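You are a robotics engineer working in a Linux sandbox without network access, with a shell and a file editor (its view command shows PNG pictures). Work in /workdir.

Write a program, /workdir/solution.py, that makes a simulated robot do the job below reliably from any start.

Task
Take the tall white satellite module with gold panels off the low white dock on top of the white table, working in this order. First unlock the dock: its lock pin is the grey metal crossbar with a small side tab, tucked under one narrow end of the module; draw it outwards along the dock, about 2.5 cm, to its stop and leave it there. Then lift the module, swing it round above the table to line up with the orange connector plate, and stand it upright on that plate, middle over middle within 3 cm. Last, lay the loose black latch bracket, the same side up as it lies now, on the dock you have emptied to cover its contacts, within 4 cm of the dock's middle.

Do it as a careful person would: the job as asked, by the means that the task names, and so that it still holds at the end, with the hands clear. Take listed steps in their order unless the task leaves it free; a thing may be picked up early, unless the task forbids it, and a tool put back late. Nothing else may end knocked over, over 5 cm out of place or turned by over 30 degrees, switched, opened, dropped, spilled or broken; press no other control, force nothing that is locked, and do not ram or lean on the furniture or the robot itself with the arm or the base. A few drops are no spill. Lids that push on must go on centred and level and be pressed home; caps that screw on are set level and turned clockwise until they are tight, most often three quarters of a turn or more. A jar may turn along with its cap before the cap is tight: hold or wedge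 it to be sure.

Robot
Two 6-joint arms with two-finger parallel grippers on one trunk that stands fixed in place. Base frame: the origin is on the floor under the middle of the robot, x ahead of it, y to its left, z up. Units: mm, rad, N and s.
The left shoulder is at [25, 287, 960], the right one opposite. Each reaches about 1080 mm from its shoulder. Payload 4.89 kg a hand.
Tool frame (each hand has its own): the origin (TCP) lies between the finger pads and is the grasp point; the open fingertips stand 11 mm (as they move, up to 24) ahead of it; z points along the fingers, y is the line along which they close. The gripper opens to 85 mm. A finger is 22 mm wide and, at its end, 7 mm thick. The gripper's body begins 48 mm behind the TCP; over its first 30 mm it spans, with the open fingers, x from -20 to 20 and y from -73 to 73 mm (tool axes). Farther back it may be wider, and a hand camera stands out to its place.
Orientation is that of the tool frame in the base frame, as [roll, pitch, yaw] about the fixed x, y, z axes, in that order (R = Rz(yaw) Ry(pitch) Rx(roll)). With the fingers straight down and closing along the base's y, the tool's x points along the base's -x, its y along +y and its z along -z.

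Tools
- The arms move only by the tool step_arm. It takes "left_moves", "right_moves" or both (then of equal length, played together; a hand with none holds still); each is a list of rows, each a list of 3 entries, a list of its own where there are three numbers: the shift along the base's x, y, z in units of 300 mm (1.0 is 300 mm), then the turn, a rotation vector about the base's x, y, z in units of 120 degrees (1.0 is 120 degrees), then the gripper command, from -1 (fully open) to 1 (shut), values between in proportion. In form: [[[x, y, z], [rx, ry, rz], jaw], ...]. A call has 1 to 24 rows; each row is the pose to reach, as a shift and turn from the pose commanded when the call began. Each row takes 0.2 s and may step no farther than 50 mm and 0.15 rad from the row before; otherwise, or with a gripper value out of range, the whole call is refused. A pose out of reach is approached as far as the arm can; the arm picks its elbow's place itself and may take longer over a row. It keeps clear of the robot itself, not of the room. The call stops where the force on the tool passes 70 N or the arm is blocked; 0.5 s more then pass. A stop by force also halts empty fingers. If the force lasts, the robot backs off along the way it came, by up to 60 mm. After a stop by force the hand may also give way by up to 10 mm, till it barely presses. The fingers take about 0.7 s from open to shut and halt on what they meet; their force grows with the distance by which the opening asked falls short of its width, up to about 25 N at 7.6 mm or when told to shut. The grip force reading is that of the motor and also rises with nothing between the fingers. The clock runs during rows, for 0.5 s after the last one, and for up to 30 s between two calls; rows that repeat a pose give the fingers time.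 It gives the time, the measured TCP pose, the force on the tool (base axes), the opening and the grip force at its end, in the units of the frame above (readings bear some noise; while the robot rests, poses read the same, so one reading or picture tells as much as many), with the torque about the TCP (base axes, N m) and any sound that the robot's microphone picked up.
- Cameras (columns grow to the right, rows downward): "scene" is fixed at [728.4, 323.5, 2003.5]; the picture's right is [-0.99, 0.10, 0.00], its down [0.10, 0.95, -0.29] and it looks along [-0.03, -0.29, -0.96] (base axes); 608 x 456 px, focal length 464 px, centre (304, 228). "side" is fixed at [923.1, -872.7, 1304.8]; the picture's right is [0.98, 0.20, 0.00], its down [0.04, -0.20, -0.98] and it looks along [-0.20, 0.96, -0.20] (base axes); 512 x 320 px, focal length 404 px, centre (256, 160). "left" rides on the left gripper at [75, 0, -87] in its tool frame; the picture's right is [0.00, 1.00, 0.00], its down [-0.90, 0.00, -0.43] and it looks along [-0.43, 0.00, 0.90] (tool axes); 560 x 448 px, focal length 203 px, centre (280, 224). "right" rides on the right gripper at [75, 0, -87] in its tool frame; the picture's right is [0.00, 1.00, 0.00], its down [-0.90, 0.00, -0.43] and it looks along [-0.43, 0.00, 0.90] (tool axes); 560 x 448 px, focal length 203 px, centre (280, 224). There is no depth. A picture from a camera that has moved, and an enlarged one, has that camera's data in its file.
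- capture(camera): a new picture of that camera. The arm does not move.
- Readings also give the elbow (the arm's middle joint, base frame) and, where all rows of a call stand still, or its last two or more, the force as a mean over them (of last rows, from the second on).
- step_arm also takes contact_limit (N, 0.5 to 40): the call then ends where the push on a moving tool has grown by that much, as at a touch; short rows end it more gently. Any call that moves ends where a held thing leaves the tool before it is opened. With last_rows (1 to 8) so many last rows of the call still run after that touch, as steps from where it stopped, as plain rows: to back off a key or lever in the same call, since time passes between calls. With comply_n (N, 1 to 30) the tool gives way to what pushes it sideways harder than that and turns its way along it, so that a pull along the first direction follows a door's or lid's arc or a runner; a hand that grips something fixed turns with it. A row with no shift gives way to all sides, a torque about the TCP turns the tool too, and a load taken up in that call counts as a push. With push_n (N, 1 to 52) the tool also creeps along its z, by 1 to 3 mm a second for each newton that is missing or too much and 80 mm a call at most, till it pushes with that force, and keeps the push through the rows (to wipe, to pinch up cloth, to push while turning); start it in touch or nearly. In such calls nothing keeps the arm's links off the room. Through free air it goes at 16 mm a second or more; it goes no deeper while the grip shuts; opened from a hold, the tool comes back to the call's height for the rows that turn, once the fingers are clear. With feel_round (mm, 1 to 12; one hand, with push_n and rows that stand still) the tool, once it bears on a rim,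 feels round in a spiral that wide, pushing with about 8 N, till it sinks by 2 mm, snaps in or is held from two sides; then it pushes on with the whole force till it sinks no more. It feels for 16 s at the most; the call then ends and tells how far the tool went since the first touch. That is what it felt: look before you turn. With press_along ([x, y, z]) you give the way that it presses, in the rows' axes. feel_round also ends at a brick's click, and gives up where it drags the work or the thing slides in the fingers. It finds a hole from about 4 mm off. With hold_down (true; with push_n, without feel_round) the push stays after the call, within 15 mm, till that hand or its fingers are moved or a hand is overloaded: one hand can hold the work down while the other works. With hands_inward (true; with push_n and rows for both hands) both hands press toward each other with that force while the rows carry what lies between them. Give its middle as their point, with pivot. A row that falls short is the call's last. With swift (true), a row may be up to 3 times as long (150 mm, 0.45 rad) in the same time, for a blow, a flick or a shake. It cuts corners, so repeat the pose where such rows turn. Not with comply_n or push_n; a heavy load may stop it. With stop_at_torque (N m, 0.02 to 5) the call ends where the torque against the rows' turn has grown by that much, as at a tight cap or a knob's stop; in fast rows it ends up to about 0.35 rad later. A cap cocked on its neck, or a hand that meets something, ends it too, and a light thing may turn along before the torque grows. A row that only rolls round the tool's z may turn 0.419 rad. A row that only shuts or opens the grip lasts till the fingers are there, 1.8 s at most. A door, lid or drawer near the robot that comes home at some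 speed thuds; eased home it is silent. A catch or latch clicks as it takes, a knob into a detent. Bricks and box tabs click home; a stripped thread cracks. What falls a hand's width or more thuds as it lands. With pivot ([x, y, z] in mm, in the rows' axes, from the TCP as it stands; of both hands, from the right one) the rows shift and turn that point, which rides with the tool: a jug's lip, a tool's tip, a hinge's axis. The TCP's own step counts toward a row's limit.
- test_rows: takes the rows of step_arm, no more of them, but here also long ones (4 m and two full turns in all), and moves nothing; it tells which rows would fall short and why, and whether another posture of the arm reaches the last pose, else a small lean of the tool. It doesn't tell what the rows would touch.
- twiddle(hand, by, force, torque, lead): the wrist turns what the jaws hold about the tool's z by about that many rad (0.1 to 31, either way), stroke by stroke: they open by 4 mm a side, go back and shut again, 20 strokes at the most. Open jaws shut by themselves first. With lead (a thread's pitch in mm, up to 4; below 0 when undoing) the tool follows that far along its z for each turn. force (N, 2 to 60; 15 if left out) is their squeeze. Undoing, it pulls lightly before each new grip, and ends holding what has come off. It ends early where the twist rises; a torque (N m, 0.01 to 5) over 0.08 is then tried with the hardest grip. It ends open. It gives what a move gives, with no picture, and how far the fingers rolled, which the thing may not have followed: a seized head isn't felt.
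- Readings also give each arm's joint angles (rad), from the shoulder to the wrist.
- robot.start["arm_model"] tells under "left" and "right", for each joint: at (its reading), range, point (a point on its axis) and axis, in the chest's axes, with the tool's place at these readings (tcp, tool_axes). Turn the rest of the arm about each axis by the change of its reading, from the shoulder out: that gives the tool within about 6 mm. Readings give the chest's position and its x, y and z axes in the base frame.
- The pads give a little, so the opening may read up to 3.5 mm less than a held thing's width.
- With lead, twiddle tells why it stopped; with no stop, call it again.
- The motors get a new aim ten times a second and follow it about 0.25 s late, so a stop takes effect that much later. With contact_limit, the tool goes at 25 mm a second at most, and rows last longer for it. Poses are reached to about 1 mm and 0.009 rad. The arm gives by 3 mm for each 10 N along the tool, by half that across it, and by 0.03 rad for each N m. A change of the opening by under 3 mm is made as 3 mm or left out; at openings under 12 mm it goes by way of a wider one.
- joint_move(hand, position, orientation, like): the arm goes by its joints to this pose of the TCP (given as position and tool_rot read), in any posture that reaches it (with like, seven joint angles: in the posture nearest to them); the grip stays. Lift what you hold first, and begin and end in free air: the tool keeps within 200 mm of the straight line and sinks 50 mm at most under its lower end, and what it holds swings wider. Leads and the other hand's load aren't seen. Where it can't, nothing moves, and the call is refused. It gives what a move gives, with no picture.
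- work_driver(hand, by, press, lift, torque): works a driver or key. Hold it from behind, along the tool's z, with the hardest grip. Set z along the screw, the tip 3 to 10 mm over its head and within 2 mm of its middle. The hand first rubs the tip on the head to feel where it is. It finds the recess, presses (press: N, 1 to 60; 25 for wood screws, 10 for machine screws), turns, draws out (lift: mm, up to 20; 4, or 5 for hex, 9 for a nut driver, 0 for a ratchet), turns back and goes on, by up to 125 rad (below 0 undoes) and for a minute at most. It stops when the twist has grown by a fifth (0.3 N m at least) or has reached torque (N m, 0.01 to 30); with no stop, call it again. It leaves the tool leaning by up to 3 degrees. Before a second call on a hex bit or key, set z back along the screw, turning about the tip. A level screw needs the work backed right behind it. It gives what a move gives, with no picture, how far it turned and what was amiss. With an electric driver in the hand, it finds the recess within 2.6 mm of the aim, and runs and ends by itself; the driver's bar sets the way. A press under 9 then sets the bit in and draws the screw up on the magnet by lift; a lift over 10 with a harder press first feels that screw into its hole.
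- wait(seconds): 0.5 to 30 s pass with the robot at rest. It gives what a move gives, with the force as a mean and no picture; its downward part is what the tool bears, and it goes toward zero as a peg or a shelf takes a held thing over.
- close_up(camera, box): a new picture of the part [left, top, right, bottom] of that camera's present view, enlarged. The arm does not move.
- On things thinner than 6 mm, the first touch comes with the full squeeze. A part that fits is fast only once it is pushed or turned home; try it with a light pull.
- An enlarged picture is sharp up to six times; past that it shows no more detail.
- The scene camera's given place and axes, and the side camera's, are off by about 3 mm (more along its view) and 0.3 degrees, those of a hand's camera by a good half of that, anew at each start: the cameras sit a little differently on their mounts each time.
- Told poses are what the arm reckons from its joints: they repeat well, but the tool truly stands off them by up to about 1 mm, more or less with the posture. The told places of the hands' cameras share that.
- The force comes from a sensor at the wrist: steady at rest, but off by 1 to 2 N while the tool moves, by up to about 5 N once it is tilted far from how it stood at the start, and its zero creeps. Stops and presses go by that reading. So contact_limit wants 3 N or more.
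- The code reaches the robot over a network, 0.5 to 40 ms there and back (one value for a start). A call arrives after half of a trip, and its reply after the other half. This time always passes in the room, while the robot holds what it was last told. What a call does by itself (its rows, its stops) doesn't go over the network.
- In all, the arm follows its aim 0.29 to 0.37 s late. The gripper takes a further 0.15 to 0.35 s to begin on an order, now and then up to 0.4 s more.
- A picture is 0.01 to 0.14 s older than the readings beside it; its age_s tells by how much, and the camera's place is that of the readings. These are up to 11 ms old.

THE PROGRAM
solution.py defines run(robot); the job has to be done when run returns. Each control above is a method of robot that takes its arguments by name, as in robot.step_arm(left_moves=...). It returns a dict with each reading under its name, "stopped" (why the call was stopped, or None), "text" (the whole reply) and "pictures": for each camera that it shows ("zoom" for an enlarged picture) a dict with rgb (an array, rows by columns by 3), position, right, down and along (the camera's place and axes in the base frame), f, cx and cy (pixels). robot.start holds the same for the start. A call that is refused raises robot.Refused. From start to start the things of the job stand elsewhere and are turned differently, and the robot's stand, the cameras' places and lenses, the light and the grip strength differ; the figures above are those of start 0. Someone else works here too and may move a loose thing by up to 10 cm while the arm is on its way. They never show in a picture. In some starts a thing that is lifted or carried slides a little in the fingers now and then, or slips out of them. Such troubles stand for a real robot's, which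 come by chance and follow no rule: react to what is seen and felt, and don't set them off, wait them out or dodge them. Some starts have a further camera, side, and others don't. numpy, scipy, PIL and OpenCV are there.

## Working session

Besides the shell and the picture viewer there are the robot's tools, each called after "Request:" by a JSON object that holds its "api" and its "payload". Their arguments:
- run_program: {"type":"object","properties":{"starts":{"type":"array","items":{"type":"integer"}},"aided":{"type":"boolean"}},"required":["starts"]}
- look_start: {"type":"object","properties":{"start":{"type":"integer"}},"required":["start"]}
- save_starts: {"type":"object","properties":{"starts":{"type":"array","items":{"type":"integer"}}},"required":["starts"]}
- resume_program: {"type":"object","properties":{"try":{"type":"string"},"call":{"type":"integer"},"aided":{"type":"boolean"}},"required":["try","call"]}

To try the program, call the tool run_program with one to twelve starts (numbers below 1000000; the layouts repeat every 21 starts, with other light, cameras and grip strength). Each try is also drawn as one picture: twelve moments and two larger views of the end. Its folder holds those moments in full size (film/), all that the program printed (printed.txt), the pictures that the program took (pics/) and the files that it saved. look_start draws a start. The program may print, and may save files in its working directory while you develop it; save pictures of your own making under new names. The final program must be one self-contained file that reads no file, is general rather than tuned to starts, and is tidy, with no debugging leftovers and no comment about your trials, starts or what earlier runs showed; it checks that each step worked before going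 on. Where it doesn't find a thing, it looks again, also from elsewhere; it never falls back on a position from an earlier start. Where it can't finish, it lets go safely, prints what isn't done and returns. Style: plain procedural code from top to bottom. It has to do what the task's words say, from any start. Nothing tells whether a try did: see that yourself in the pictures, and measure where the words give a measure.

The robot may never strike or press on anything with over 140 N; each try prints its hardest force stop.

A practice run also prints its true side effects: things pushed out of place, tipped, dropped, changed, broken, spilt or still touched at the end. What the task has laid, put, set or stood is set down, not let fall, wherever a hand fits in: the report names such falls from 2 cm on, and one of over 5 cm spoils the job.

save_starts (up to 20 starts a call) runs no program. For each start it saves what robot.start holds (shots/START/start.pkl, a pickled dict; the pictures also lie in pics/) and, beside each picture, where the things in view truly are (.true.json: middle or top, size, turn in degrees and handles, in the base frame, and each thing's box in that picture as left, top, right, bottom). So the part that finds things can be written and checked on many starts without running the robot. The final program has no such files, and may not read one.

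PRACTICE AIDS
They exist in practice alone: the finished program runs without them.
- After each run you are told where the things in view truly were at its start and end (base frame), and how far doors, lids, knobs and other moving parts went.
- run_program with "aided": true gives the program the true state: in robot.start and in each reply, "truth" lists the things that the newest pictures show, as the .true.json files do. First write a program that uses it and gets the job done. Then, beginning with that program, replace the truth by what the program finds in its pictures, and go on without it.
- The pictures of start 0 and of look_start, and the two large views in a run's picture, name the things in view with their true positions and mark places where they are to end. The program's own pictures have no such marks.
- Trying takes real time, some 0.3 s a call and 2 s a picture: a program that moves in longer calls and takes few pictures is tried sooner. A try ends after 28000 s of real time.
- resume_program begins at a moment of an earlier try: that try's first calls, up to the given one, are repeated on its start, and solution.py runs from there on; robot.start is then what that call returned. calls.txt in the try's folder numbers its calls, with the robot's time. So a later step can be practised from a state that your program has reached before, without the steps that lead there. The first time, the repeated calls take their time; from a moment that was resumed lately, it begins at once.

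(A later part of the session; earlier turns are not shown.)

```bash
cd /workdir; cat src/a_motion.py src/b_vision.py
```

```text
"""Unlock the dock, stand the module on the orange plate, lay the bracket on the dock.

Units are mm, degrees and N. A pose is a 4 x 4 matrix in the base frame. A thing's own frame has
its origin in the middle of its underside, x along its length and z up. The module's x points to
the lock pin's end, and the long hinge bar by which it is carried is on its -y side.
"""
from itertools import product
from types import SimpleNamespace

import cv2
import numpy as np
from scipy import ndimage
from scipy.spatial.distance import cdist
from scipy.spatial.transform import Rotation

X, Y, Z = np.eye(3)
HANDS = ('left', 'right')
OTHER = {'left': 'right', 'right': 'left'}


class Trouble(Exception):
    """A step did not work."""


# ---------------------------------------------------------------- poses

def shift(x=0.0, y=0.0, z=0.0):
    pose = np.eye(4)
    pose[:3, 3] = x, y, z
    return pose


def turn(axis, degrees):
    pose = np.eye(4)
    pose[:3, :3] = Rotation.from_rotvec(axis * np.radians(degrees)).as_matrix()
    return pose


def level(x, y, z, yaw):
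    return shift(x, y, z) @ turn(Z, yaw)


def pointing(place, z, x):
    """The pose at this place whose z axis is z and whose x axis is nearest to x."""
    z = unit(z)
    x = unit(x - z * (z @ x))
    pose = shift(*place)
    pose[:3, :3] = np.column_stack([x, np.cross(z, x), z])
    return pose


def unit(v):
    return v / np.linalg.norm(v, axis=-1, keepdims=True)


def dot(a, b):
    return np.sum(a * b, axis=-1)


def inverse(pose):
    return np.linalg.inv(pose)


def apply(pose, points):
    return np.asarray(points, float) @ np.swapaxes(pose[..., :3, :3], -1, -2) + pose[..., None, :3, 3]


def spot(pose, x=0.0, y=0.0, z=0.0):
    return pose[..., :3, :] @ np.array([x, y, z, 1.0])


def yaw_of(pose):
    return np.degrees(np.arctan2(pose[1, 0], pose[0, 0]))


def tilt_of(pose):
    return np.degrees(np.arccos(np.clip(pose[2, 2], -1, 1)))


def wrap(degrees):
    return (degrees + 180) % 360 - 180


def gap(a, b):
    """Shift and rotation vector (rad) that lead from pose a to pose b."""
    return b[:3, 3] - a[:3, 3], Rotation.from_matrix(b[:3, :3] @ a[:3, :3].T).as_rotvec()


def blend(a, b, part):
    move, spin = gap(a, b)
    pose = shift(*(a[:3, 3] + part * move))
    pose[:3, :3] = Rotation.from_rotvec(part * spin).as_matrix() @ a[:3, :3]
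    return pose


# ---------------------------------------------------------------- the arms

ARM_BASE = np.array([60.0, -420.0, 960.0])      # the right arm's; the left arm is its mirror image
MIRROR = {'left': np.array([1, -1, 1]), 'right': np.array([1, 1, 1])}
UPPER_ARM, FOREARM, SIDE_STEP, WRIST, HAND = 425.0, 392.0, 134.0, 100.0, 242.0
JOINT_RANGE = np.array([[-2.8, 2.8], [-1.5, 1.85], [0.22, 2.7], [-1.05, 4.6], [0.3, 2.84], [-2.98, 2.98]])

# Balls that wrap an arm: upper arm, forearm, wrist, then the hand (place in the tool frame, radius).
HAND_BALLS = np.array([[0, 0, -170, 46], [0, 0, -115, 44], [75, 0, -87, 30], [-55, 0, -100, 24],
                       [0, 38, -62, 34], [0, -38, -62, 34], [0, 50, -25, 22], [0, -50, -25, 22],
                       [0, 44, 5, 15], [0, -44, 5, 15], [0, 0, 10, 16]], float)
RADII = np.concatenate([[58] * 7, [62, 50, 46, 44, 44, 44, 44, 44, 44, 48], [50, 50], HAND_BALLS[:, 3]])
LINKS, FINGERS = 19, 7                          # how many balls wrap the links and the fingers


def joints(hand, poses):
    """Joint angles (rad) for tool poses, elbow up; nan where the arm cannot take the pose."""
    place, x, z = (poses[..., :3, k] * MIRROR[hand] for k in (3, 0, 2))
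    wrist = place - HAND * z - ARM_BASE
    with np.errstate(invalid='ignore', divide='ignore'):
        q1 = np.arctan2(wrist[..., 1], wrist[..., 0]) - np.arcsin(SIDE_STEP / np.hypot(wrist[..., 0], wrist[..., 1]))
        out = np.stack([np.cos(q1), np.sin(q1), 0 * q1], -1)
        side = np.cross(Z, out)
        link = unit(np.cross(z, side))
        far, high = dot(wrist - WRIST * link, out), (wrist - WRIST * link)[..., 2]
        q3 = np.arccos((far ** 2 + high ** 2 - UPPER_ARM ** 2 - FOREARM ** 2) / (2 * UPPER_ARM * FOREARM))
        q2 = np.arctan2(far, high) - np.arctan2(FOREARM * np.sin(q3), UPPER_ARM + FOREARM * np.cos(q3))
        q4 = (q2 + q3 - np.arctan2(-link[..., 2], dot(link, out)) + 1.3) % (2 * np.pi) - 1.3
        q = np.stack([q1, q2, q3, q4, np.arccos(dot(z, side)), np.arctan2(dot(np.cross(x, link), z), -dot(link, x))], -1)
        fine = np.all((q > JOINT_RANGE[:, 0]) & (q < JOINT_RANGE[:, 1]), -1)
    return np.where(fine[..., None], q, np.nan)


def reaches(hand, poses):
    return np.isfinite(joints(hand, poses)[..., 0])


def posture(hand, q):
    """Tool poses, and the middles of the balls that wrap the arm, for joint angles."""
    q1, q2, q3, q4, q5, q6 = np.moveaxis(np.asarray(q)[..., None], -2, 0)
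    out = np.cos(q1) * X + np.sin(q1) * Y
    side = np.cross(Z, out)
    elbow = ARM_BASE + UPPER_ARM * (np.sin(q2) * out + np.cos(q2) * Z)
    end = elbow + FOREARM * (np.sin(q2 + q3) * out + np.cos(q2 + q3) * Z)
    link = np.cos(q2 + q3 - q4) * out - np.sin(q2 + q3 - q4) * Z
    wrist = end + SIDE_STEP * side + WRIST * link
    z = np.cos(q5) * side + np.sin(q5) * np.cross(side, link)
    x = np.cross(link, z) * np.sin(q6) - link * np.cos(q6)
    balls = [ARM_BASE + (elbow - ARM_BASE) * k + 138 * side for k in np.linspace(0.2, 1, 7)]
    balls += [elbow + (end - elbow) * k + 7 * side for k in np.linspace(0, 1, 10)]
    balls += [end + SIDE_STEP * side, wrist]
    place, x, z = (wrist + HAND * z) * MIRROR[hand], x * MIRROR[hand], z * MIRROR[hand]
    poses = np.zeros(place.shape[:-1] + (4, 4))
    poses[..., :3, :] = np.stack([x, np.cross(z, x), z, place], -1)
    poses[..., 3, 3] = 1
    return poses, np.concatenate([np.stack(balls, -2) * MIRROR[hand], apply(poses, HAND_BALLS[:, :3])], -2)


def tool(job, hand):
    pose = shift(*job.reading[hand + '_position'])
    pose[:3, :3] = Rotation.from_euler('xyz', job.reading[hand + '_tool_rot']).as_matrix()
    return pose


def angles(job, hand):
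    return np.delete(job.reading[hand + '_joint angles'], 2)


def opening(job, hand):
    return job.reading[hand + '_opening']


def force(job, hand):
    return np.array(job.reading[hand + '_contact_force'])


# ---------------------------------------------------------------- keeping clear

TABLE = 920.0
SIZE = {'module': (252, 112, 250), 'dock': (280, 128, 74), 'plate': (208, 133, 45), 'bracket': (148, 111, 21)}
BOXES = {**{name: [size] for name, size in SIZE.items()}, 'module': [(252, 112, 205), (214, 104, 233), (158, 112, 250)]}
CHEST = (shift(20, 0, 0), (300, 1100, 900))
ARM_GAP = 60.0                                  # the robot does not let its arms come nearer than this


def box_distance(points, pose, size):
    beyond = np.abs(apply(inverse(pose), points) - [0, 0, size[2] / 2]) - np.array(size) / 2
    return np.linalg.norm(np.maximum(beyond, 0), axis=-1) + np.minimum(beyond.max(-1), 0)


def room(job, hand, q, touching=(), skip=(), others=None):
    """Clearance of the arm at joint angles q, with the other arm as it is or in each of the postures
    given. The fingers may meet the things that they are touching, and the hand may then go low."""
    balls = posture(hand, q)[1]
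    clear = box_distance(balls, *CHEST)
    for other in posture(OTHER[hand], [angles(job, OTHER[hand])] if others is None else others)[1]:
        clear = np.minimum(clear, (cdist(balls.reshape(-1, 3), other) - RADII).min(-1).reshape(clear.shape) - ARM_GAP)
    own = np.linalg.norm(balls[..., LINKS + 1:, None, :] - balls[..., None, :LINKS - 2:2, :], axis=-1) - RADII[:LINKS - 2:2]
    clear[..., LINKS + 1:] = np.minimum(clear[..., LINKS + 1:], own.min(-1))
    arm = slice(3, -FINGERS if touching else None)
    clear[..., arm] = np.minimum(clear[..., arm], balls[..., arm, 2] - TABLE - (0 if touching else 45))
    for name, pose in job.things.items():
        part = slice(-FINGERS if name in touching else None)
        for size in BOXES[name] * (name not in skip):
            clear[..., part] = np.minimum(clear[..., part], box_distance(balls[..., part, :], pose, size))
    return np.nan_to_num((clear - RADII).min(-1), nan=-1e3)


def joint_line(a, b):
    count = 2 + int(np.abs(b - a) @ [30, 28, 20, 12, 9, 7] * 0.6)
    return np.linspace(a, b, count)


def route(job, hand, goal):
    """Joint angles along a free way to the goal's joint angles, by a point in between if need be."""
    start = angles(job, hand)
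    need = min(25, *(room(job, hand, np.array([start, goal])) - 3))
    spread = np.random.default_rng(0).normal(size=(600, 6)) * [0.45, 0.4, 0.4, 0.5, 0.4, 0.4]
    share = np.linspace(0, 1, 5)[np.arange(600) % 5, None]
    vias = np.clip(start + share * (goal - start) + spread * np.linspace(0, 1.5, 600)[:, None], *JOINT_RANGE.T)
    vias = vias[room(job, hand, vias) > need]
    length = np.linalg.norm(vias - start, axis=1) + np.linalg.norm(vias - goal, axis=1)
    for via in [start, *vias[np.argsort(length)]]:
        way = np.vstack([joint_line(start, via), joint_line(via, goal)])
        if room(job, hand, way).min() > need:
            return way
    return None


# ---------------------------------------------------------------- moving

def send(job, hand, poses, **options):
    """One step_arm call through these tool poses. False if it was stopped."""
    here = tool(job, hand)
    steps = [gap(here, pose) for pose in poses]
    jaw = float(np.clip(1 - job.jaw[hand] / 42.5, -1, 1))
    rows = [[(move / 300).tolist(), (spin / np.radians(120)).tolist(), jaw] for move, spin in steps]
    job.reading = job.robot.step_arm(**{hand + '_moves': rows}, **options)
    return not job.reading['stopped']


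def follow(job, hand, way, pace=42.0, **options):
    """Moves the tool along a list of poses by at most pace mm a row. False if it was stopped."""
    way = [tool(job, hand), *way]
    spans = [max(np.linalg.norm(move), 320 * np.linalg.norm(spin), 1e-6) for move, spin in map(gap, way, way[1:])]
    marks = np.concatenate([[0], np.cumsum(spans)])
    calls = int(marks[-1] // (20 * pace)) + 1
    for begin in np.arange(calls) * marks[-1] / calls:
        count = int(marks[-1] / calls // pace) + 1
        strides = np.ones(1) if count == 1 else np.concatenate([[0.5], np.ones(count - 1), [0.5]])
        stops = np.interp(begin + np.cumsum(strides) / strides.sum() * marks[-1] / calls, marks, np.arange(len(way)))
        index = np.minimum(stops.astype(int), len(way) - 2)
        poses = [blend(way[k], way[k + 1], stop - k) for k, stop in zip(index, stops)]
        if not send(job, hand, poses, **options) or np.linalg.norm(gap(tool(job, hand), poses[-1])[0]) > 15:
            return False
    return True


def set_jaw(job, hand, width):
    job.jaw[hand] = width
    send(job, hand, [tool(job, hand)])


def parked(hand):
    return pointing(np.array([290.0, -500, 1270]) * MIRROR[hand], -Z, -X)


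def travel(job, hand, goal):
    """Takes the empty hand to a tool pose by a free way."""
    q = joints(hand, goal)
    if np.abs(q - angles(job, hand)).max() < 0.005:
        return
    way = route(job, hand, q)
    if way is None and not np.allclose(goal, parked(hand)):
        park(job, OTHER[hand])
        park(job, hand)
        way = route(job, hand, q)
    if way is None or not follow(job, hand, posture(hand, way)[0]):
        raise Trouble(f'the {hand} arm found no free way')


def park(job, hand):
    if hand != job.holder:
        travel(job, hand, parked(hand))


# ---------------------------------------------------------------- pictures

def camera_pose(picture):
    return pointing(picture['position'], np.array(picture['along'], float), np.array(picture['right'], float))


def project(picture, points):
    seen = apply(inverse(picture['pose']), points)
    return picture['f'] * seen[..., :2] / np.maximum(seen[..., 2:], 1) + [picture['cx'] - 0.5, picture['cy'] - 0.5]


def lens(job, camera):
    """The camera's data as it stands now."""
    first = job.lenses[camera]
    return dict(first, pose=tool(job, camera) @ first['pose']) if camera in HANDS else first


def snap(job, camera, points=None):
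    """A new picture, enlarged on these points if they are given."""
    view = lens(job, camera)
    full = np.array([view['cx'], view['cy']]) * 2
    if points is None:
        picture = job.robot.capture(camera=camera)['pictures'][camera]
    else:
        pixels = project(view, points)
        size = full * np.clip(np.max(np.ptp(pixels, axis=0) / full), 1 / 6, 1)
        corner = np.clip((pixels.min(0) + pixels.max(0) - size) / 2, 0, full - size)
        box = [int(side) for side in (*corner, *(corner + size))]
        picture = job.robot.close_up(camera=camera, box=box)['pictures']['zoom']
    return dict(picture, pose=camera_pose(picture), camera=camera)


def corners(pose, size, margin=0.0):
    signs = np.array(list(product((-1, 1), repeat=3)))
    return apply(pose, signs * (np.array(size) / 2 + margin) + [0, 0, size[2] / 2])


def viewpoint(job, hand, target, towards, distance, hidden_by=(), others=()):
    """Takes the hand's camera to where it sees the target from about this direction and distance,
    clear of the postures that the other arm is going to take. False if there is no such place."""
    if hand == job.holder:
        return False
    mount = job.lenses[hand]['pose'][:3, 3]
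    bearing, rise = np.degrees(np.arctan2(towards[1], towards[0])), np.degrees(np.arcsin(unit(towards)[2]))
    poses, costs = [], []
    for swing, lift, far, roll in product(range(-90, 91, 10), (-20, -10, 0, 10, 20), (1, 1.25, 1.6), (0, 90, 180, 270)):
        frame = shift(*target) @ turn(Z, bearing + swing) @ turn(Y, -90 - np.clip(rise + lift, 5, 88))
        poses.append(frame @ shift(0, 0, -far * distance) @ turn(Z, roll) @ shift(*-mount))
        costs.append(abs(swing) + 1.5 * abs(lift) + 60 * (far - 1))
    poses = np.array(poses)
    q = joints(hand, poses)
    sight = np.linspace(spot(poses, *mount), target, 14, axis=1)[:, :-2]
    others = np.array([angles(job, OTHER[hand]), *others])
    free = (np.linalg.norm(sight[:, :, None] - posture(OTHER[hand], others[0])[1], axis=-1) - RADII).min((1, 2)) > 40
    for name in hidden_by:
        if name in job.things:
            free &= box_distance(sight, job.things[name], SIZE[name]).min(1) > 40
    costs = costs + 4 * np.abs(q - angles(job, hand)).sum(1)
    usable = np.flatnonzero(free & (room(job, hand, q, others=others) > 30))
    for k in usable[np.argsort(costs[usable])][:8]:
        if route(job, hand, q[k]) is not None:
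            travel(job, hand, poses[k])
            return True
    return False


def begin(robot):
    job = SimpleNamespace(robot=robot, reading=robot.start, things={}, lenses={}, jaw=dict.fromkeys(HANDS, 85.0), holder=None)
    for camera in ('scene', *HANDS):
        picture = robot.start['pictures'][camera]
        carrier = tool(job, camera) if camera in HANDS else np.eye(4)
        job.lenses[camera] = dict(picture, pose=inverse(carrier) @ camera_pose(picture))
    return job


# ---------------------------------------------------------------- what the things look like

GOLD, ORANGE, DARK, PALE = range(4)


def colour_maps(picture):
    """How gold, orange, dark and pale (not gold) each pixel is; edges are steps of 0.1 to 0.4."""
    if 'maps' not in picture:
        red, green, blue = np.moveaxis(cv2.GaussianBlur(picture['rgb'].astype(np.float32), (0, 0), 0.8), -1, 0)
        orange = (red - green) / (red + green + 20)
        gold = (green - blue) / (green + blue + 20) - 1.5 * np.maximum(orange - 0.1, 0)
        picture['maps'] = np.array([gold, orange, -0.25 * np.log(np.maximum(red, np.maximum(green, blue)) + 10), -gold])
    return picture['maps']


def mirrored(points):
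    return [(side * x, y) for x, y in points for side in (1, -1)]


def slab(points, *heights):
    return np.array([(x, y, z) for x, y in points for z in heights], float)


def barrel(begin, end, y, z, radius):
    around = np.linspace(0, 2 * np.pi, 20, endpoint=False)
    return np.array([(x, y + radius * np.cos(a), z + radius * np.sin(a)) for x in (begin, end) for a in around])


def module_shape():
    """Convex parts as (colour, corners, the way it faces). Parts of no colour only hide others."""
    middle = shift(0, 0, 125.2)
    panel = slab(mirrored([(83.7, 35.4), (83.7, -35.4), (60.2, -45.3), (65.4, 45.1)]), 105.7)
    hinges = [barrel(-54, 54, -45.5, 115, 10), barrel(54, 78, 45.5, 115, 10), barrel(-78, -54, 45.5, 115, 10)]
    parts = [(PALE, np.array([(0, -11, 231), (-9.5, -36, 231), (9.5, -36, 231), (0, -36, 246)]), Z)]
    for face in (np.eye(4), turn(Y, -90), turn(Z, 180) @ turn(Y, -90)):
        parts += [(GOLD, apply(middle @ face, panel), face[:3, 2])]
        parts += [(None, apply(middle @ face, hinge), face[:3, 2]) for hinge in hinges]
    for (x, z), side in product([(80, 88), (86, -79.7), (-80, -87.3), (-86, 80.2)], (1, -1)):
        square = [(x + a, 50.2 * side, z + b) for a, b in product((-5.8, 5.8), repeat=2)]
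        parts += [(DARK, apply(middle, square), side * Y)]
    return parts


def plate_shape():
    bend = [(96.3 + 7 * np.cos(a), side * (46.6 + 7 * np.sin(a))) for a in np.radians([0, 30, 60, 90]) for side in (1, -1)]
    hinges = [barrel(*row, 34.5, 10.1) for row in [(-51.7, 51.7, 56), (52, 101.4, -56), (-101.4, -52, -56)]]
    return [(ORANGE, part, None) for part in [slab(mirrored(bend), 2.1, 25.9), *hinges]]


def bracket_shape():
    half = slab([(0, 32.9), (65.7, 37.1), (73.6, 15), (73.6, -15), (65.7, -35.8), (0, -33.6)], 0.5, 7.4)
    hinges = [barrel(44.3, 65.7, 46, 10.9, 8.9), barrel(25.4, 46.6, -46, 10.9, 8.9)]
    return [(DARK, part * [side, 1, 1], None) for part in [half, *hinges] for side in (1, -1)]


SHAPES = {'module': module_shape(), 'plate': plate_shape(), 'bracket': bracket_shape()}


# ---------------------------------------------------------------- finding things

def outline(picture, name, pose):
    """Points on the thing's visible edges (own frame), their outward normals in the picture, their colours."""
    height, width = picture['rgb'].shape[:2]
    eye = spot(inverse(pose) @ picture['pose'])
    covered = np.zeros((height, width), np.uint8)
    rows = []
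    for colour, points, facing in SHAPES[name]:
        if facing is not None and unit(eye - points.mean(0)) @ facing < 0.2:
            continue
        pixels = project(picture, apply(pose, points))
        ring = cv2.convexHull(pixels.astype(np.float32), returnPoints=False)[:, 0]
        if facing is None or colour is None:
            cv2.fillConvexPoly(covered, np.round(np.clip(pixels[ring], -1e4, 1e4) * 8).astype(np.int32), 1, shift=3)
        for a, b in zip(ring, np.roll(ring, -1)):
            along = pixels[b] - pixels[a]
            count = int(np.linalg.norm(points[b] - points[a]) / 4 + 0.3)
            if colour is not None and count and np.linalg.norm(along) > 4:
                normal = unit(np.array([along[1], -along[0]]))
                rows += [(*(points[a] + k * (points[b] - points[a])), *normal, colour) for k in (np.arange(count) + 0.5) / count]
    rows = np.array(rows).reshape(-1, 6)
    outside = np.round(project(picture, apply(pose, rows[:, :3])) + 3 * rows[:, 3:5]).astype(int)
    shown = np.all((outside > 3) & (outside < [width - 4, height - 4]), 1)
    shown[shown] = covered[outside[shown, 1], outside[shown, 0]] == 0
    return rows[shown, :3], rows[shown, 3:5], rows[shown, 5]


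def contrast(picture, pixels, normals, colours, reach):
    """By how much each edge's colour is stronger just inside than just outside."""
    def sample(at):
        where = [np.broadcast_to(colours, at.shape[:-1]), at[..., 1], at[..., 0]]
        return ndimage.map_coordinates(colour_maps(picture), where, order=1, mode='nearest')
    return sample(pixels - reach * normals) - sample(pixels + reach * normals)


def scale(picture, pose):
    """Pixels to the millimetre at this place."""
    return picture['f'] / max(spot(inverse(picture['pose']) @ pose)[2], 50)


def best_of(picture, name, poses, span):
    """Of these poses, each moved across the view by up to span, the one whose edges fit best."""
    steps = np.array(list(product(np.arange(-span, span + 1, 3.0), repeat=2)))
    best = (-np.inf, poses[0])
    for pose in poses:
        points, normals, colours = outline(picture, name, pose)
        if len(points) > 10:
            moves = steps @ picture['pose'][:3, :2].T
            pixels = project(picture, apply(pose, points) + moves[:, None])
            scores = np.minimum(contrast(picture, pixels, normals, colours, max(2.5 * scale(picture, pose), 1.5)), 0.15).mean(1)
            best = max(best, (scores.max(), shift(*moves[scores.argmax()]) @ pose), key=lambda entry: entry[0])
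    return best[1]


def edges(picture, name, pose, span):
    """The outline's points, normals, the pixels where an edge lies within span (mm), and whether it does."""
    points, normals, colours = outline(picture, name, pose)
    pixels = project(picture, apply(pose, points))
    offsets = np.linspace(-1, 1, 41) * max(span * scale(picture, pose), 2.5)
    steps = contrast(picture, pixels + offsets[:, None, None] * normals, normals, colours, 1.5)
    peak = steps.argmax(0)
    found = (steps.max(0) > 0.035) & (peak > 0) & (peak < 40)
    return points, normals, pixels + offsets[peak, None] * normals, found


def fit(picture, name, pose, upright=True):
    """Refines a pose on the picture's edges. Gives it with the share of the outline that was found there."""
    slack = np.array([50, 50, 3, 0.005, 0.005, 0.3] if upright else [50, 50, 50, 0.3, 0.3, 0.3])
    centre = spot(pose, 0, 0, SIZE[name][2] / 2)
    change = np.zeros(6)

    def moved(by):
        spun = np.eye(4)
        spun[:3, :3] = Rotation.from_rotvec(by[3:]).as_matrix()
        return shift(*(centre + by[:3])) @ spun @ shift(*-centre) @ pose

    for span in (8, 5, 4, 3, 2, 2):
        points, normals, seen, found = edges(picture, name, moved(change), span)
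        if found.sum() < 12:
            return pose, 0.0

        def misses(by):
            return dot(project(picture, apply(moved(by), points)) - seen, normals)

        for _ in range(3):
            miss = misses(change)
            slope = np.array([misses(change + 1e-3 * step) - miss for step in np.eye(6)]).T / 1e-3
            weight = found / (1 + (miss / max(0.25 * span * scale(picture, pose), 0.7)) ** 2) ** 2
            change -= np.linalg.solve(slope.T * weight @ slope + np.diag(slack ** -2), slope.T * weight @ miss + change / slack ** 2)
    return moved(change), float(np.mean(found & (np.abs(misses(change)) < max(0.8 * scale(picture, pose), 1.0))))


GRID = 4.0
GRID_POINTS = np.stack(np.meshgrid(np.arange(250, 1350, GRID), np.arange(-950, 1000, GRID)), -1)


def from_above(picture, image, height):
    """The image laid out on the level plane at this height."""
    pixels = project(picture, np.dstack([GRID_POINTS, np.full(GRID_POINTS.shape[:2], height)])).astype(np.float32)
    return cv2.remap(image, pixels[..., 0], pixels[..., 1], cv2.INTER_LINEAR)


def table_colour(picture):
    pixels = picture['rgb'].reshape(-1, 3)[::7].astype(np.float32)
    light = pixels.min(1)
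    return np.median(pixels[light >= np.percentile(light, 60)], axis=0)


def candidates(picture, name, foot):
    """The likeliest places of the thing, standing at this height, in a whole picture."""
    seen = SHAPES[name][1:2] if name == 'module' else SHAPES[name]
    colour, parts = seen[0][0], [points for _, points, _ in seen]
    white = colour_maps({'rgb': np.tile(table_colour(picture), (3, 3, 1))})[colour, 1, 1]
    low, high = {GOLD: (0.07, 0.16), ORANGE: (0.10, 0.20), DARK: (0.22, 0.34)}[colour]
    strength = np.clip((colour_maps(picture)[colour] - white - low) / (high - low), 0, 1)
    strength = from_above(picture, strength, foot + parts[0][:, 2].max())
    yaws = np.arange(0, 360, 7.5)
    scores = []
    for yaw in yaws:
        inside = np.zeros((75, 75), np.uint8)
        for points in parts:
            ring = cv2.convexHull(np.round((apply(turn(Z, yaw), points)[:, :2] / GRID + 37) * 8).astype(np.int32))
            cv2.fillConvexPoly(inside, ring, 1, shift=3)
        around = cv2.dilate(inside, np.ones((9, 9), np.uint8)) - inside
        scores.append(cv2.filter2D(strength, -1, inside / inside.sum() - around / around.sum(), borderType=cv2.BORDER_CONSTANT))
    top, yaw = np.max(scores, 0), yaws[np.argmax(scores, 0)]
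    peaks = np.argwhere((top == ndimage.maximum_filter(top, 25)) & (top > 0.3))
    peaks = sorted(map(tuple, peaks), key=lambda peak: -top[peak])[:3]
    return [level(*GRID_POINTS[peak], foot, yaw[peak]) for peak in peaks]
```

```bash
cd /workdir; cat src/c_find.py src/d_plan.py
```

```text
# The heights at which each thing may stand: on the dock, the table or the plate.
STANDS = {'module': (975, TABLE, TABLE + 27, TABLE + 44), 'plate': (TABLE,), 'bracket': (TABLE, TABLE + 73)}


def nearest_stand(name, z):
    return min(STANDS[name], key=lambda height: abs(height - z))


def standing(name, pose):
    """The pose made exactly level at one of the thing's heights, if it is nearly so."""
    height = nearest_stand(name, pose[2, 3])
    if tilt_of(pose) > 1.5 or abs(height - pose[2, 3]) > 8:
        return pose
    return level(*spot(pose, 0, 0, 15)[:2], height, yaw_of(pose))


def level_fit(picture, name, guess):
    """The best fit of the thing standing level near a guess, either way round."""
    fits = []
    for half_turn in (0, 180):
        poses = [guess @ turn(Z, half_turn + twist) for twist in (-4, 0, 4)]
        fits.append(fit(picture, name, best_of(picture, name, poses, 15)))
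    return max(fits, key=lambda entry: entry[1])


def askew_fit(picture, name, guess):
    """The best fit of the thing near a guess if it has been dropped and one of its sides is propped up."""
    eye, half = picture['pose'][:3, 3], SIZE[name][2] / 2
    ray = spot(guess, 0, 0, half) - eye
    foot = nearest_stand(name, corners(guess, SIZE[name])[:, 2].min())
    fits = []
    for half_turn, way in product((0, 180), range(0, 360, 90)):
        poses = []
        for tilt, aside, twist in product((8, 16, 24, 32, 40), (-30, 0, 30), (-8, 0, 8)):
            pose = turn(Z, yaw_of(guess) + half_turn + twist) @ turn(turn(Z, way + aside)[:3, 0], tilt) @ shift(0, 0, -half)
            height = foot - corners(pose, SIZE[name], -3)[:, 2].min()
            poses.append(shift(*eye + ray * (height - eye[2]) / ray[2]) @ pose)
        fits.append(fit(picture, name, best_of(picture, name, poses, 15), upright=False))
    return max(fits, key=lambda entry: entry[1])


def whole_views(job):
    """Whole pictures of the table: the scene camera's, then the hands' from several places."""
    for hand in HANDS:
        park(job, hand)
    yield snap(job, 'scene')
    for y in (-200, 200, -550, 550):
        hand = 'left' if y > 0 else 'right'
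        if viewpoint(job, hand, np.array([780.0, y, TABLE]), np.array([-0.5, 0, 1]), 620):
            yield snap(job, hand)
            park(job, hand)


def sightings(job, name):
    """Poses in which the thing is seen on the table, view by view, the likeliest first. Each likely
    place is enlarged, and the thing is tried there at each of its heights, level and then askew."""
    for picture in whole_views(job):
        eye, looks = picture['pose'][:3, 3], []
        for guess in candidates(picture, name, np.mean(STANDS[name])):
            close = snap(job, picture['camera'], corners(guess, SIZE[name], 35))
            ray = spot(guess, 0, 0, SIZE[name][2]) - eye
            looks += [(close, shift(*ray * (foot - guess[2, 3]) / ray[2]) @ guess) for foot in STANDS[name]]
        fits = [level_fit(close, name, guess) for close, guess in looks]
        fits = [(level(*pose[:2, 3], guess[2, 3], yaw_of(pose)), share) for (pose, share), (_, guess) in zip(fits, looks)]
        if name != 'plate' and all(share < 0.75 for _, share in fits):
            fits += [(pose, share - 0.05) for pose, share in (askew_fit(close, name, guess) for close, guess in looks)]
        for pose, share in sorted(fits, key=lambda entry: -entry[1])[:2]:
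            log(job, 'sighting', name, picture['camera'], pose, share)
            if share > 0.6:
                yield pose
    raise Trouble(f'the {name} was not found')


def locate(job, name):
    job.things[name] = next(sightings(job, name))


def clutter(job):
    """Where the scene camera sees something other than bare table, on the grid."""
    picture = snap(job, 'scene')
    colours = (cv2.GaussianBlur(picture['rgb'].astype(np.float32), (0, 0), 1) + 5) / (table_colour(picture) + 5)
    bare = (colours.max(-1) > 0.5) & (colours.max(-1) < 1.35 * colours.min(-1))
    job.clutter = ndimage.binary_opening(from_above(picture, bare.astype(np.float32), TABLE + 15) < 0.5, iterations=2)


def cluttered(job, points):
    cells = np.round((points[..., :2] - GRID_POINTS[0, 0]) / GRID).astype(int)
    rows, columns = job.clutter.shape
    return job.clutter[np.clip(cells[..., 1], 0, rows - 1), np.clip(cells[..., 0], 0, columns - 1)]


# ---------------------------------------------------------------- planning a transfer

BAR = np.array([0, -45.5, 240.0])       # the middle of the module's top hinge bar
EDGE = (0, 54, 0)                       # the edge of its foot that is farthest from under the bar
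BAR_WIDTH, BRACKET_WIDTH = 19.0, 68.5
STAND_OFF = 65.0
FOOTPRINT = {'module': (-145, 145, -95, 80), 'bracket': (-95, 95, -75, 75)}     # as carried, with a margin
BERTH = {'module': (-116, 116, -85, 72), 'bracket': (-88, 88, -70, 70)}         # as set down and lifted
FEET = {'module': [(66, -70), (90, 60)], 'bracket': [(74, -55), (74, 55)]}
HEADROOM = {'module': 20.0, 'bracket': 10.0}        # kept under a carried thing
HOVER = {'module': 38.0, 'bracket': 14.0}           # how high over its place a carry ends
TABLE_TOP = np.array([[-650, 300], [-320, 100]])    # the part near the robot, in the frame of the dock fixed on it
STOP_COST = 45.0

# Places as (pose, cost). The module's seats on the plate: in the first, the hinge barrels of the two
# mesh; in the second, half a turn round, the module stands on the plate's barrels.
SEATS = [(shift(1.0, 11.0, 27), 0), (level(0, -1, 44, 180), 40)]

# The bracket's beds on the dock. Lying along the dock it covers the contacts and is borne by them and
# by the dock's barrels. The beds off the middle are for an arm that cannot reach farther.
BEDS = [(level(x, y, 73, half_turn + twist), cost + half_turn / -30 + twist ** 2 / 30)
        for x, y, cost in ((0, 0, 6), (-15, -15, 26), (15, -15, 26)) for half_turn in (0, 180) for twist in range(-40, 41, 10)]


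def about(point, axis, degrees):
    return shift(*point) @ turn(axis, degrees) @ shift(*-np.array(point, float))


def leaning(point, swing, nod=0.0):
    return about(point, Y, nod) @ about(point, X, -swing)


def camera_sides(lean):
    """A leaning hand must have its camera on top."""
    return (1, -1) if abs(lean) <= 20 else (np.sign(lean),)


def module_grips(squeeze):
    """Ways to take the bar: slanted, so that the outer finger hooks under it, and leaning along it.
    The bar lies off the module's middle, so the hand first tips the module about its far edge, the more the
    weaker its squeeze, till the weight no longer twists it in the fingers. Short of reach, the foot slides."""
    grips = []
    for slant, lean, sliding in product(range(20, 41, 5), range(-60, 61, 10), (0, 2, 4, 5.5, 9)):
        a, b = np.radians([slant, lean])
        inward = Y * np.sin(a) - Z * np.cos(a)
        z = inward * np.cos(b) + X * np.sin(b)
        tip = BAR + inward * (18 - 0.35 * abs(slant - 31) - 11 * abs(np.sin(b))) + X * lean ** 3 / 30000
        tilt = np.clip(12 - 0.6 * (squeeze - 21), 2, 12) + 0.3 * max(slant - 30, 0)
        slide, heights = sliding * min(tilt, 12), (1, 1, 2) if sliding < 6 else (2, 22, 36)
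        cost = (slant - 27) ** 4 / 600 + lean ** 2 / 100 + max(abs(lean) - 40, 0) + slide / 2 + heights[-1] * tilt / 15
        for side in camera_sides(lean):
            pose = pointing(tip - 24 * z, z, side * X)
            back, carried, lift = pose @ shift(0, 0, -STAND_OFF), leaning(EDGE, tilt) @ pose, shift(0, -slide, HOVER['module'])
            tipping = [shift(0, -slide * k, height) @ leaning(EDGE, tilt * k) @ pose for k, height in zip((0.4, 0.6, 1), heights)]
            grips.append(SimpleNamespace(
                pose=pose, carried=carried, lift=lift, cost=cost, inward=inward, width=BAR_WIDTH * (np.cos(a) + np.sin(a)),
                label=(slant, lean, int(slide)),
                take=[back, pose, *tipping, lift @ carried], put=[back, pose, carried, shift(0, 0, HOVER['module']) @ carried]))
    return grips


def bracket_grips():
    """Ways to take the bracket across its waist, leaning along its length."""
    grips = []
    for lean in range(-55, 56, 5):
        b = np.radians(lean)
        z = X * np.sin(b) - Z * np.cos(b)
        tip = np.array([0.22 * lean, 0, 2 + 11 * abs(np.sin(b))])
        for side in camera_sides(lean):
            pose = pointing(tip - 17 * z, z, side * X)
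            grips.append(SimpleNamespace(
                pose=pose, carried=pose, lift=shift(0, 0, 30), cost=lean ** 2 / 80, label=lean,
                take=[shift(0, 0, 85) @ pose, shift(0, 0, 40) @ pose, pose], put=[shift(0, 0, 45) @ pose, pose]))
    return grips


def arm_room(job, hand, poses, touching, skip=()):
    """The working arm's clearance at these tool poses, with the other arm parked."""
    return room(job, hand, joints(hand, poses), touching, skip, [joints(OTHER[hand], parked(OTHER[hand]))])


def touched(job, name, stand):
    """What the fingers come near when they take or put the thing there."""
    on_dock = box_distance(stand[None, :3, 3], job.things['dock'], SIZE['dock'])[0] < 15
    return [name, 'dock'] if on_dock else [name]


def tightness(job, name, hand, grips, stand, stage):
    """For each grip, a cost for how tight it is to take or put the thing there; inf if the arm cannot."""
    scene = SimpleNamespace(things=dict(job.things, **{name: stand}))
    poses = stand @ np.array([getattr(grip, stage) for grip in grips])
    clear = np.full(len(grips), -1.0)
    within = reaches(hand, poses).all(1)
    clear[within] = arm_room(scene, hand, poses[within], touched(job, name, stand), ['bracket']).min(1)
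    return np.where(clear > 0, 3 * np.maximum(10 - clear, 0), np.inf)


def lifted(grip, stand):
    """Where a thing is taken when it is lifted from its stand, even if it lay askew."""
    return level(*stand[:3, 3] + 2.5 * tilt_of(stand) * Z, yaw_of(stand)) @ grip.lift


def patch(x0, x1, y0, y1):
    return slab(product(np.linspace(x0, x1, 13), np.linspace(y0, y1, 11)), 0)


def carry_way(job, name, hand, grip, start, end):
    """Tool poses that take the lifted thing from above start to above end, low but over all that is
    in the way. None if there is no such way."""
    start, end = lifted(grip, start), end @ shift(0, 0, HOVER[name])
    spin = wrap(yaw_of(end) - yaw_of(start))
    part = np.linspace(0, 1, 41)
    line = np.linspace(start[:3, 3], end[:3, 3], len(part))
    homeward = unit((ARM_BASE * MIRROR[hand] - line[20]) * [1, 1, 0])
    for swing, bend, haste in product((spin, spin - 360 * np.sign(spin)), (0, 40, 80, 140, -80, 200), (1, 0.6, 1.7)):
        places = line + bend * np.sin(np.pi * part)[:, None] * homeward
        poses = np.array([level(*place[:2], 0, yaw_of(start) + swing * k ** haste) for place, k in zip(places, part)])
        under = apply(poses, patch(*FOOTPRINT[name]))
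        tops = TABLE + 45.0 * (cluttered(job, under).any(1) | (name == 'module'))
        for other, pose in job.things.items():
            if other != name:
                over = (box_distance(under + pose[2, 3] * Z, pose, SIZE[other]) < 1).any(1)
                tops = np.maximum(tops, over * (pose[2, 3] + SIZE[other][2]))
        travelled = np.linalg.norm(end[:3, 3] - start[:3, 3]) + 2 * abs(swing) + abs(bend)
        needs = np.concatenate([[start[2, 3]], tops[1:-1] + HEADROOM[name], [end[2, 3]]])
        poses[:, 2, 3] = (needs - 0.5 * travelled * np.abs(part - part[:, None])).max(1)
        poses[[0, -1]] = start, end
        way = poses @ grip.carried
        smooth = np.abs(np.diff(joints(hand, way), axis=0)).max() < 0.5
        if tops.max() < TABLE + 100 and smooth and arm_room(job, hand, way, [name, 'dock'], [name]).min() > 0:
            return way
    return None


def workable(job, name, hand, grip, start, end):
    cost = tightness(job, name, hand, [grip], start, 'take') + tightness(job, name, hand, [grip], end, 'put')
    return np.isfinite(cost[0]) and carry_way(job, name, hand, grip, start, end) is not None


def resting_places(job, name):
    """Bare spots on the table top at which the thing could be set down and taken up again."""
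    places = product(np.arange(*TABLE_TOP[0], 15), np.arange(*TABLE_TOP[1], 15), range(0, 360, 15))
    stands = np.array([level(x, y, 0, yaw) for x, y, yaw in places])
    under = apply(stands, slab(mirrored(FEET[name]), 0))[..., :2]
    stands = job.things['dock'] @ stands[np.all((under > TABLE_TOP[:, 0]) & (under < TABLE_TOP[:, 1]), (1, 2))]
    stands = stands[~cluttered(job, apply(stands, patch(-85, 85, -60, 60))).any(1)]
    for other, pose in job.things.items():
        margin = 30 if other == 'dock' else 3
        if other != name:
            stands = stands[box_distance(apply(stands, patch(*BERTH[name])), pose, SIZE[other]).min(1) > margin]
    return stands


def best_grips(grips, costs, hand, stands, stage):
    """For each stand, the cheapest of the grips that is within reach there, and its cost."""
    best, price = np.zeros(len(stands), int), np.full(len(stands), np.inf)
    for k in np.argsort(costs)[:np.isfinite(costs).sum()]:
        wanting = np.flatnonzero(np.isinf(price))
        served = wanting[reaches(hand, stands[wanting, None] @ np.array(getattr(grips[k], stage))).all(1)]
        best[served], price[served] = k, costs[k]
    return best, price


def plan(job, name, goals, held=None):
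    """The hand, the grip and the stand for the next carry: to one of the goals (pose, cost) or to a stop
    on the table, from which another grip reaches one. The last value is the goal's number, or None.
    A thing that is held (hand, grip) already may also go to a stop that leads nowhere."""
    start, grips = job.things[name], job.grips[name]
    own = np.array([grip.cost for grip in grips])
    takes, puts, options = {}, {}, []
    for hand in HANDS:
        allowed = [held is None or hand == held[0] and grip is held[1] for grip in grips]
        takes[hand] = np.where(allowed, own + tightness(job, name, hand, grips, start, 'take'), np.inf)
        puts[hand] = np.array([own + cost + tightness(job, name, hand, grips, end, 'put') for end, cost in goals])
        direct = takes[hand] + puts[hand] - own
        for goal, k in np.argwhere(np.isfinite(direct)):
            options.append((direct[goal, k], goal, [(hand, grips[k], start, goals[goal][0])]))
    stops = resting_places(job, name)
    away = np.linalg.norm(stops[:, :3, 3] - start[:3, 3], axis=1)
    onward = {hand: best_grips(grips, puts[hand].min(0), hand, stops, 'take') for hand in HANDS}
    for hand, second in product(HANDS, HANDS):
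        for stop, far, k, there, later, on in zip(stops, away, *best_grips(grips, takes[hand], hand, stops, 'put'), *onward[second]):
            legs = [(hand, grips[k], start, stop)]
            if np.isfinite(there + on):
                end = goals[puts[second][:, later].argmin()][0]
                detour = far + np.linalg.norm(stop[:3, 3] - end[:3, 3])
                options.append((STOP_COST + there + on + detour / 100, None, legs + [(second, grips[later], stop, end)]))
            elif np.isfinite(there) and held:
                options.append((1000 + far, None, legs))
    for cost, goal, legs in sorted(options, key=lambda option: option[0])[:400]:
        if all(workable(job, name, *leg) for leg in legs):
            job.note = (cost, [(leg[0][0], leg[1].label) for leg in legs])
            hand, grip, _, end = legs[0]
            return hand, grip, end, goal
    raise Trouble(f'no arm can move the {name} where it has to go')
```

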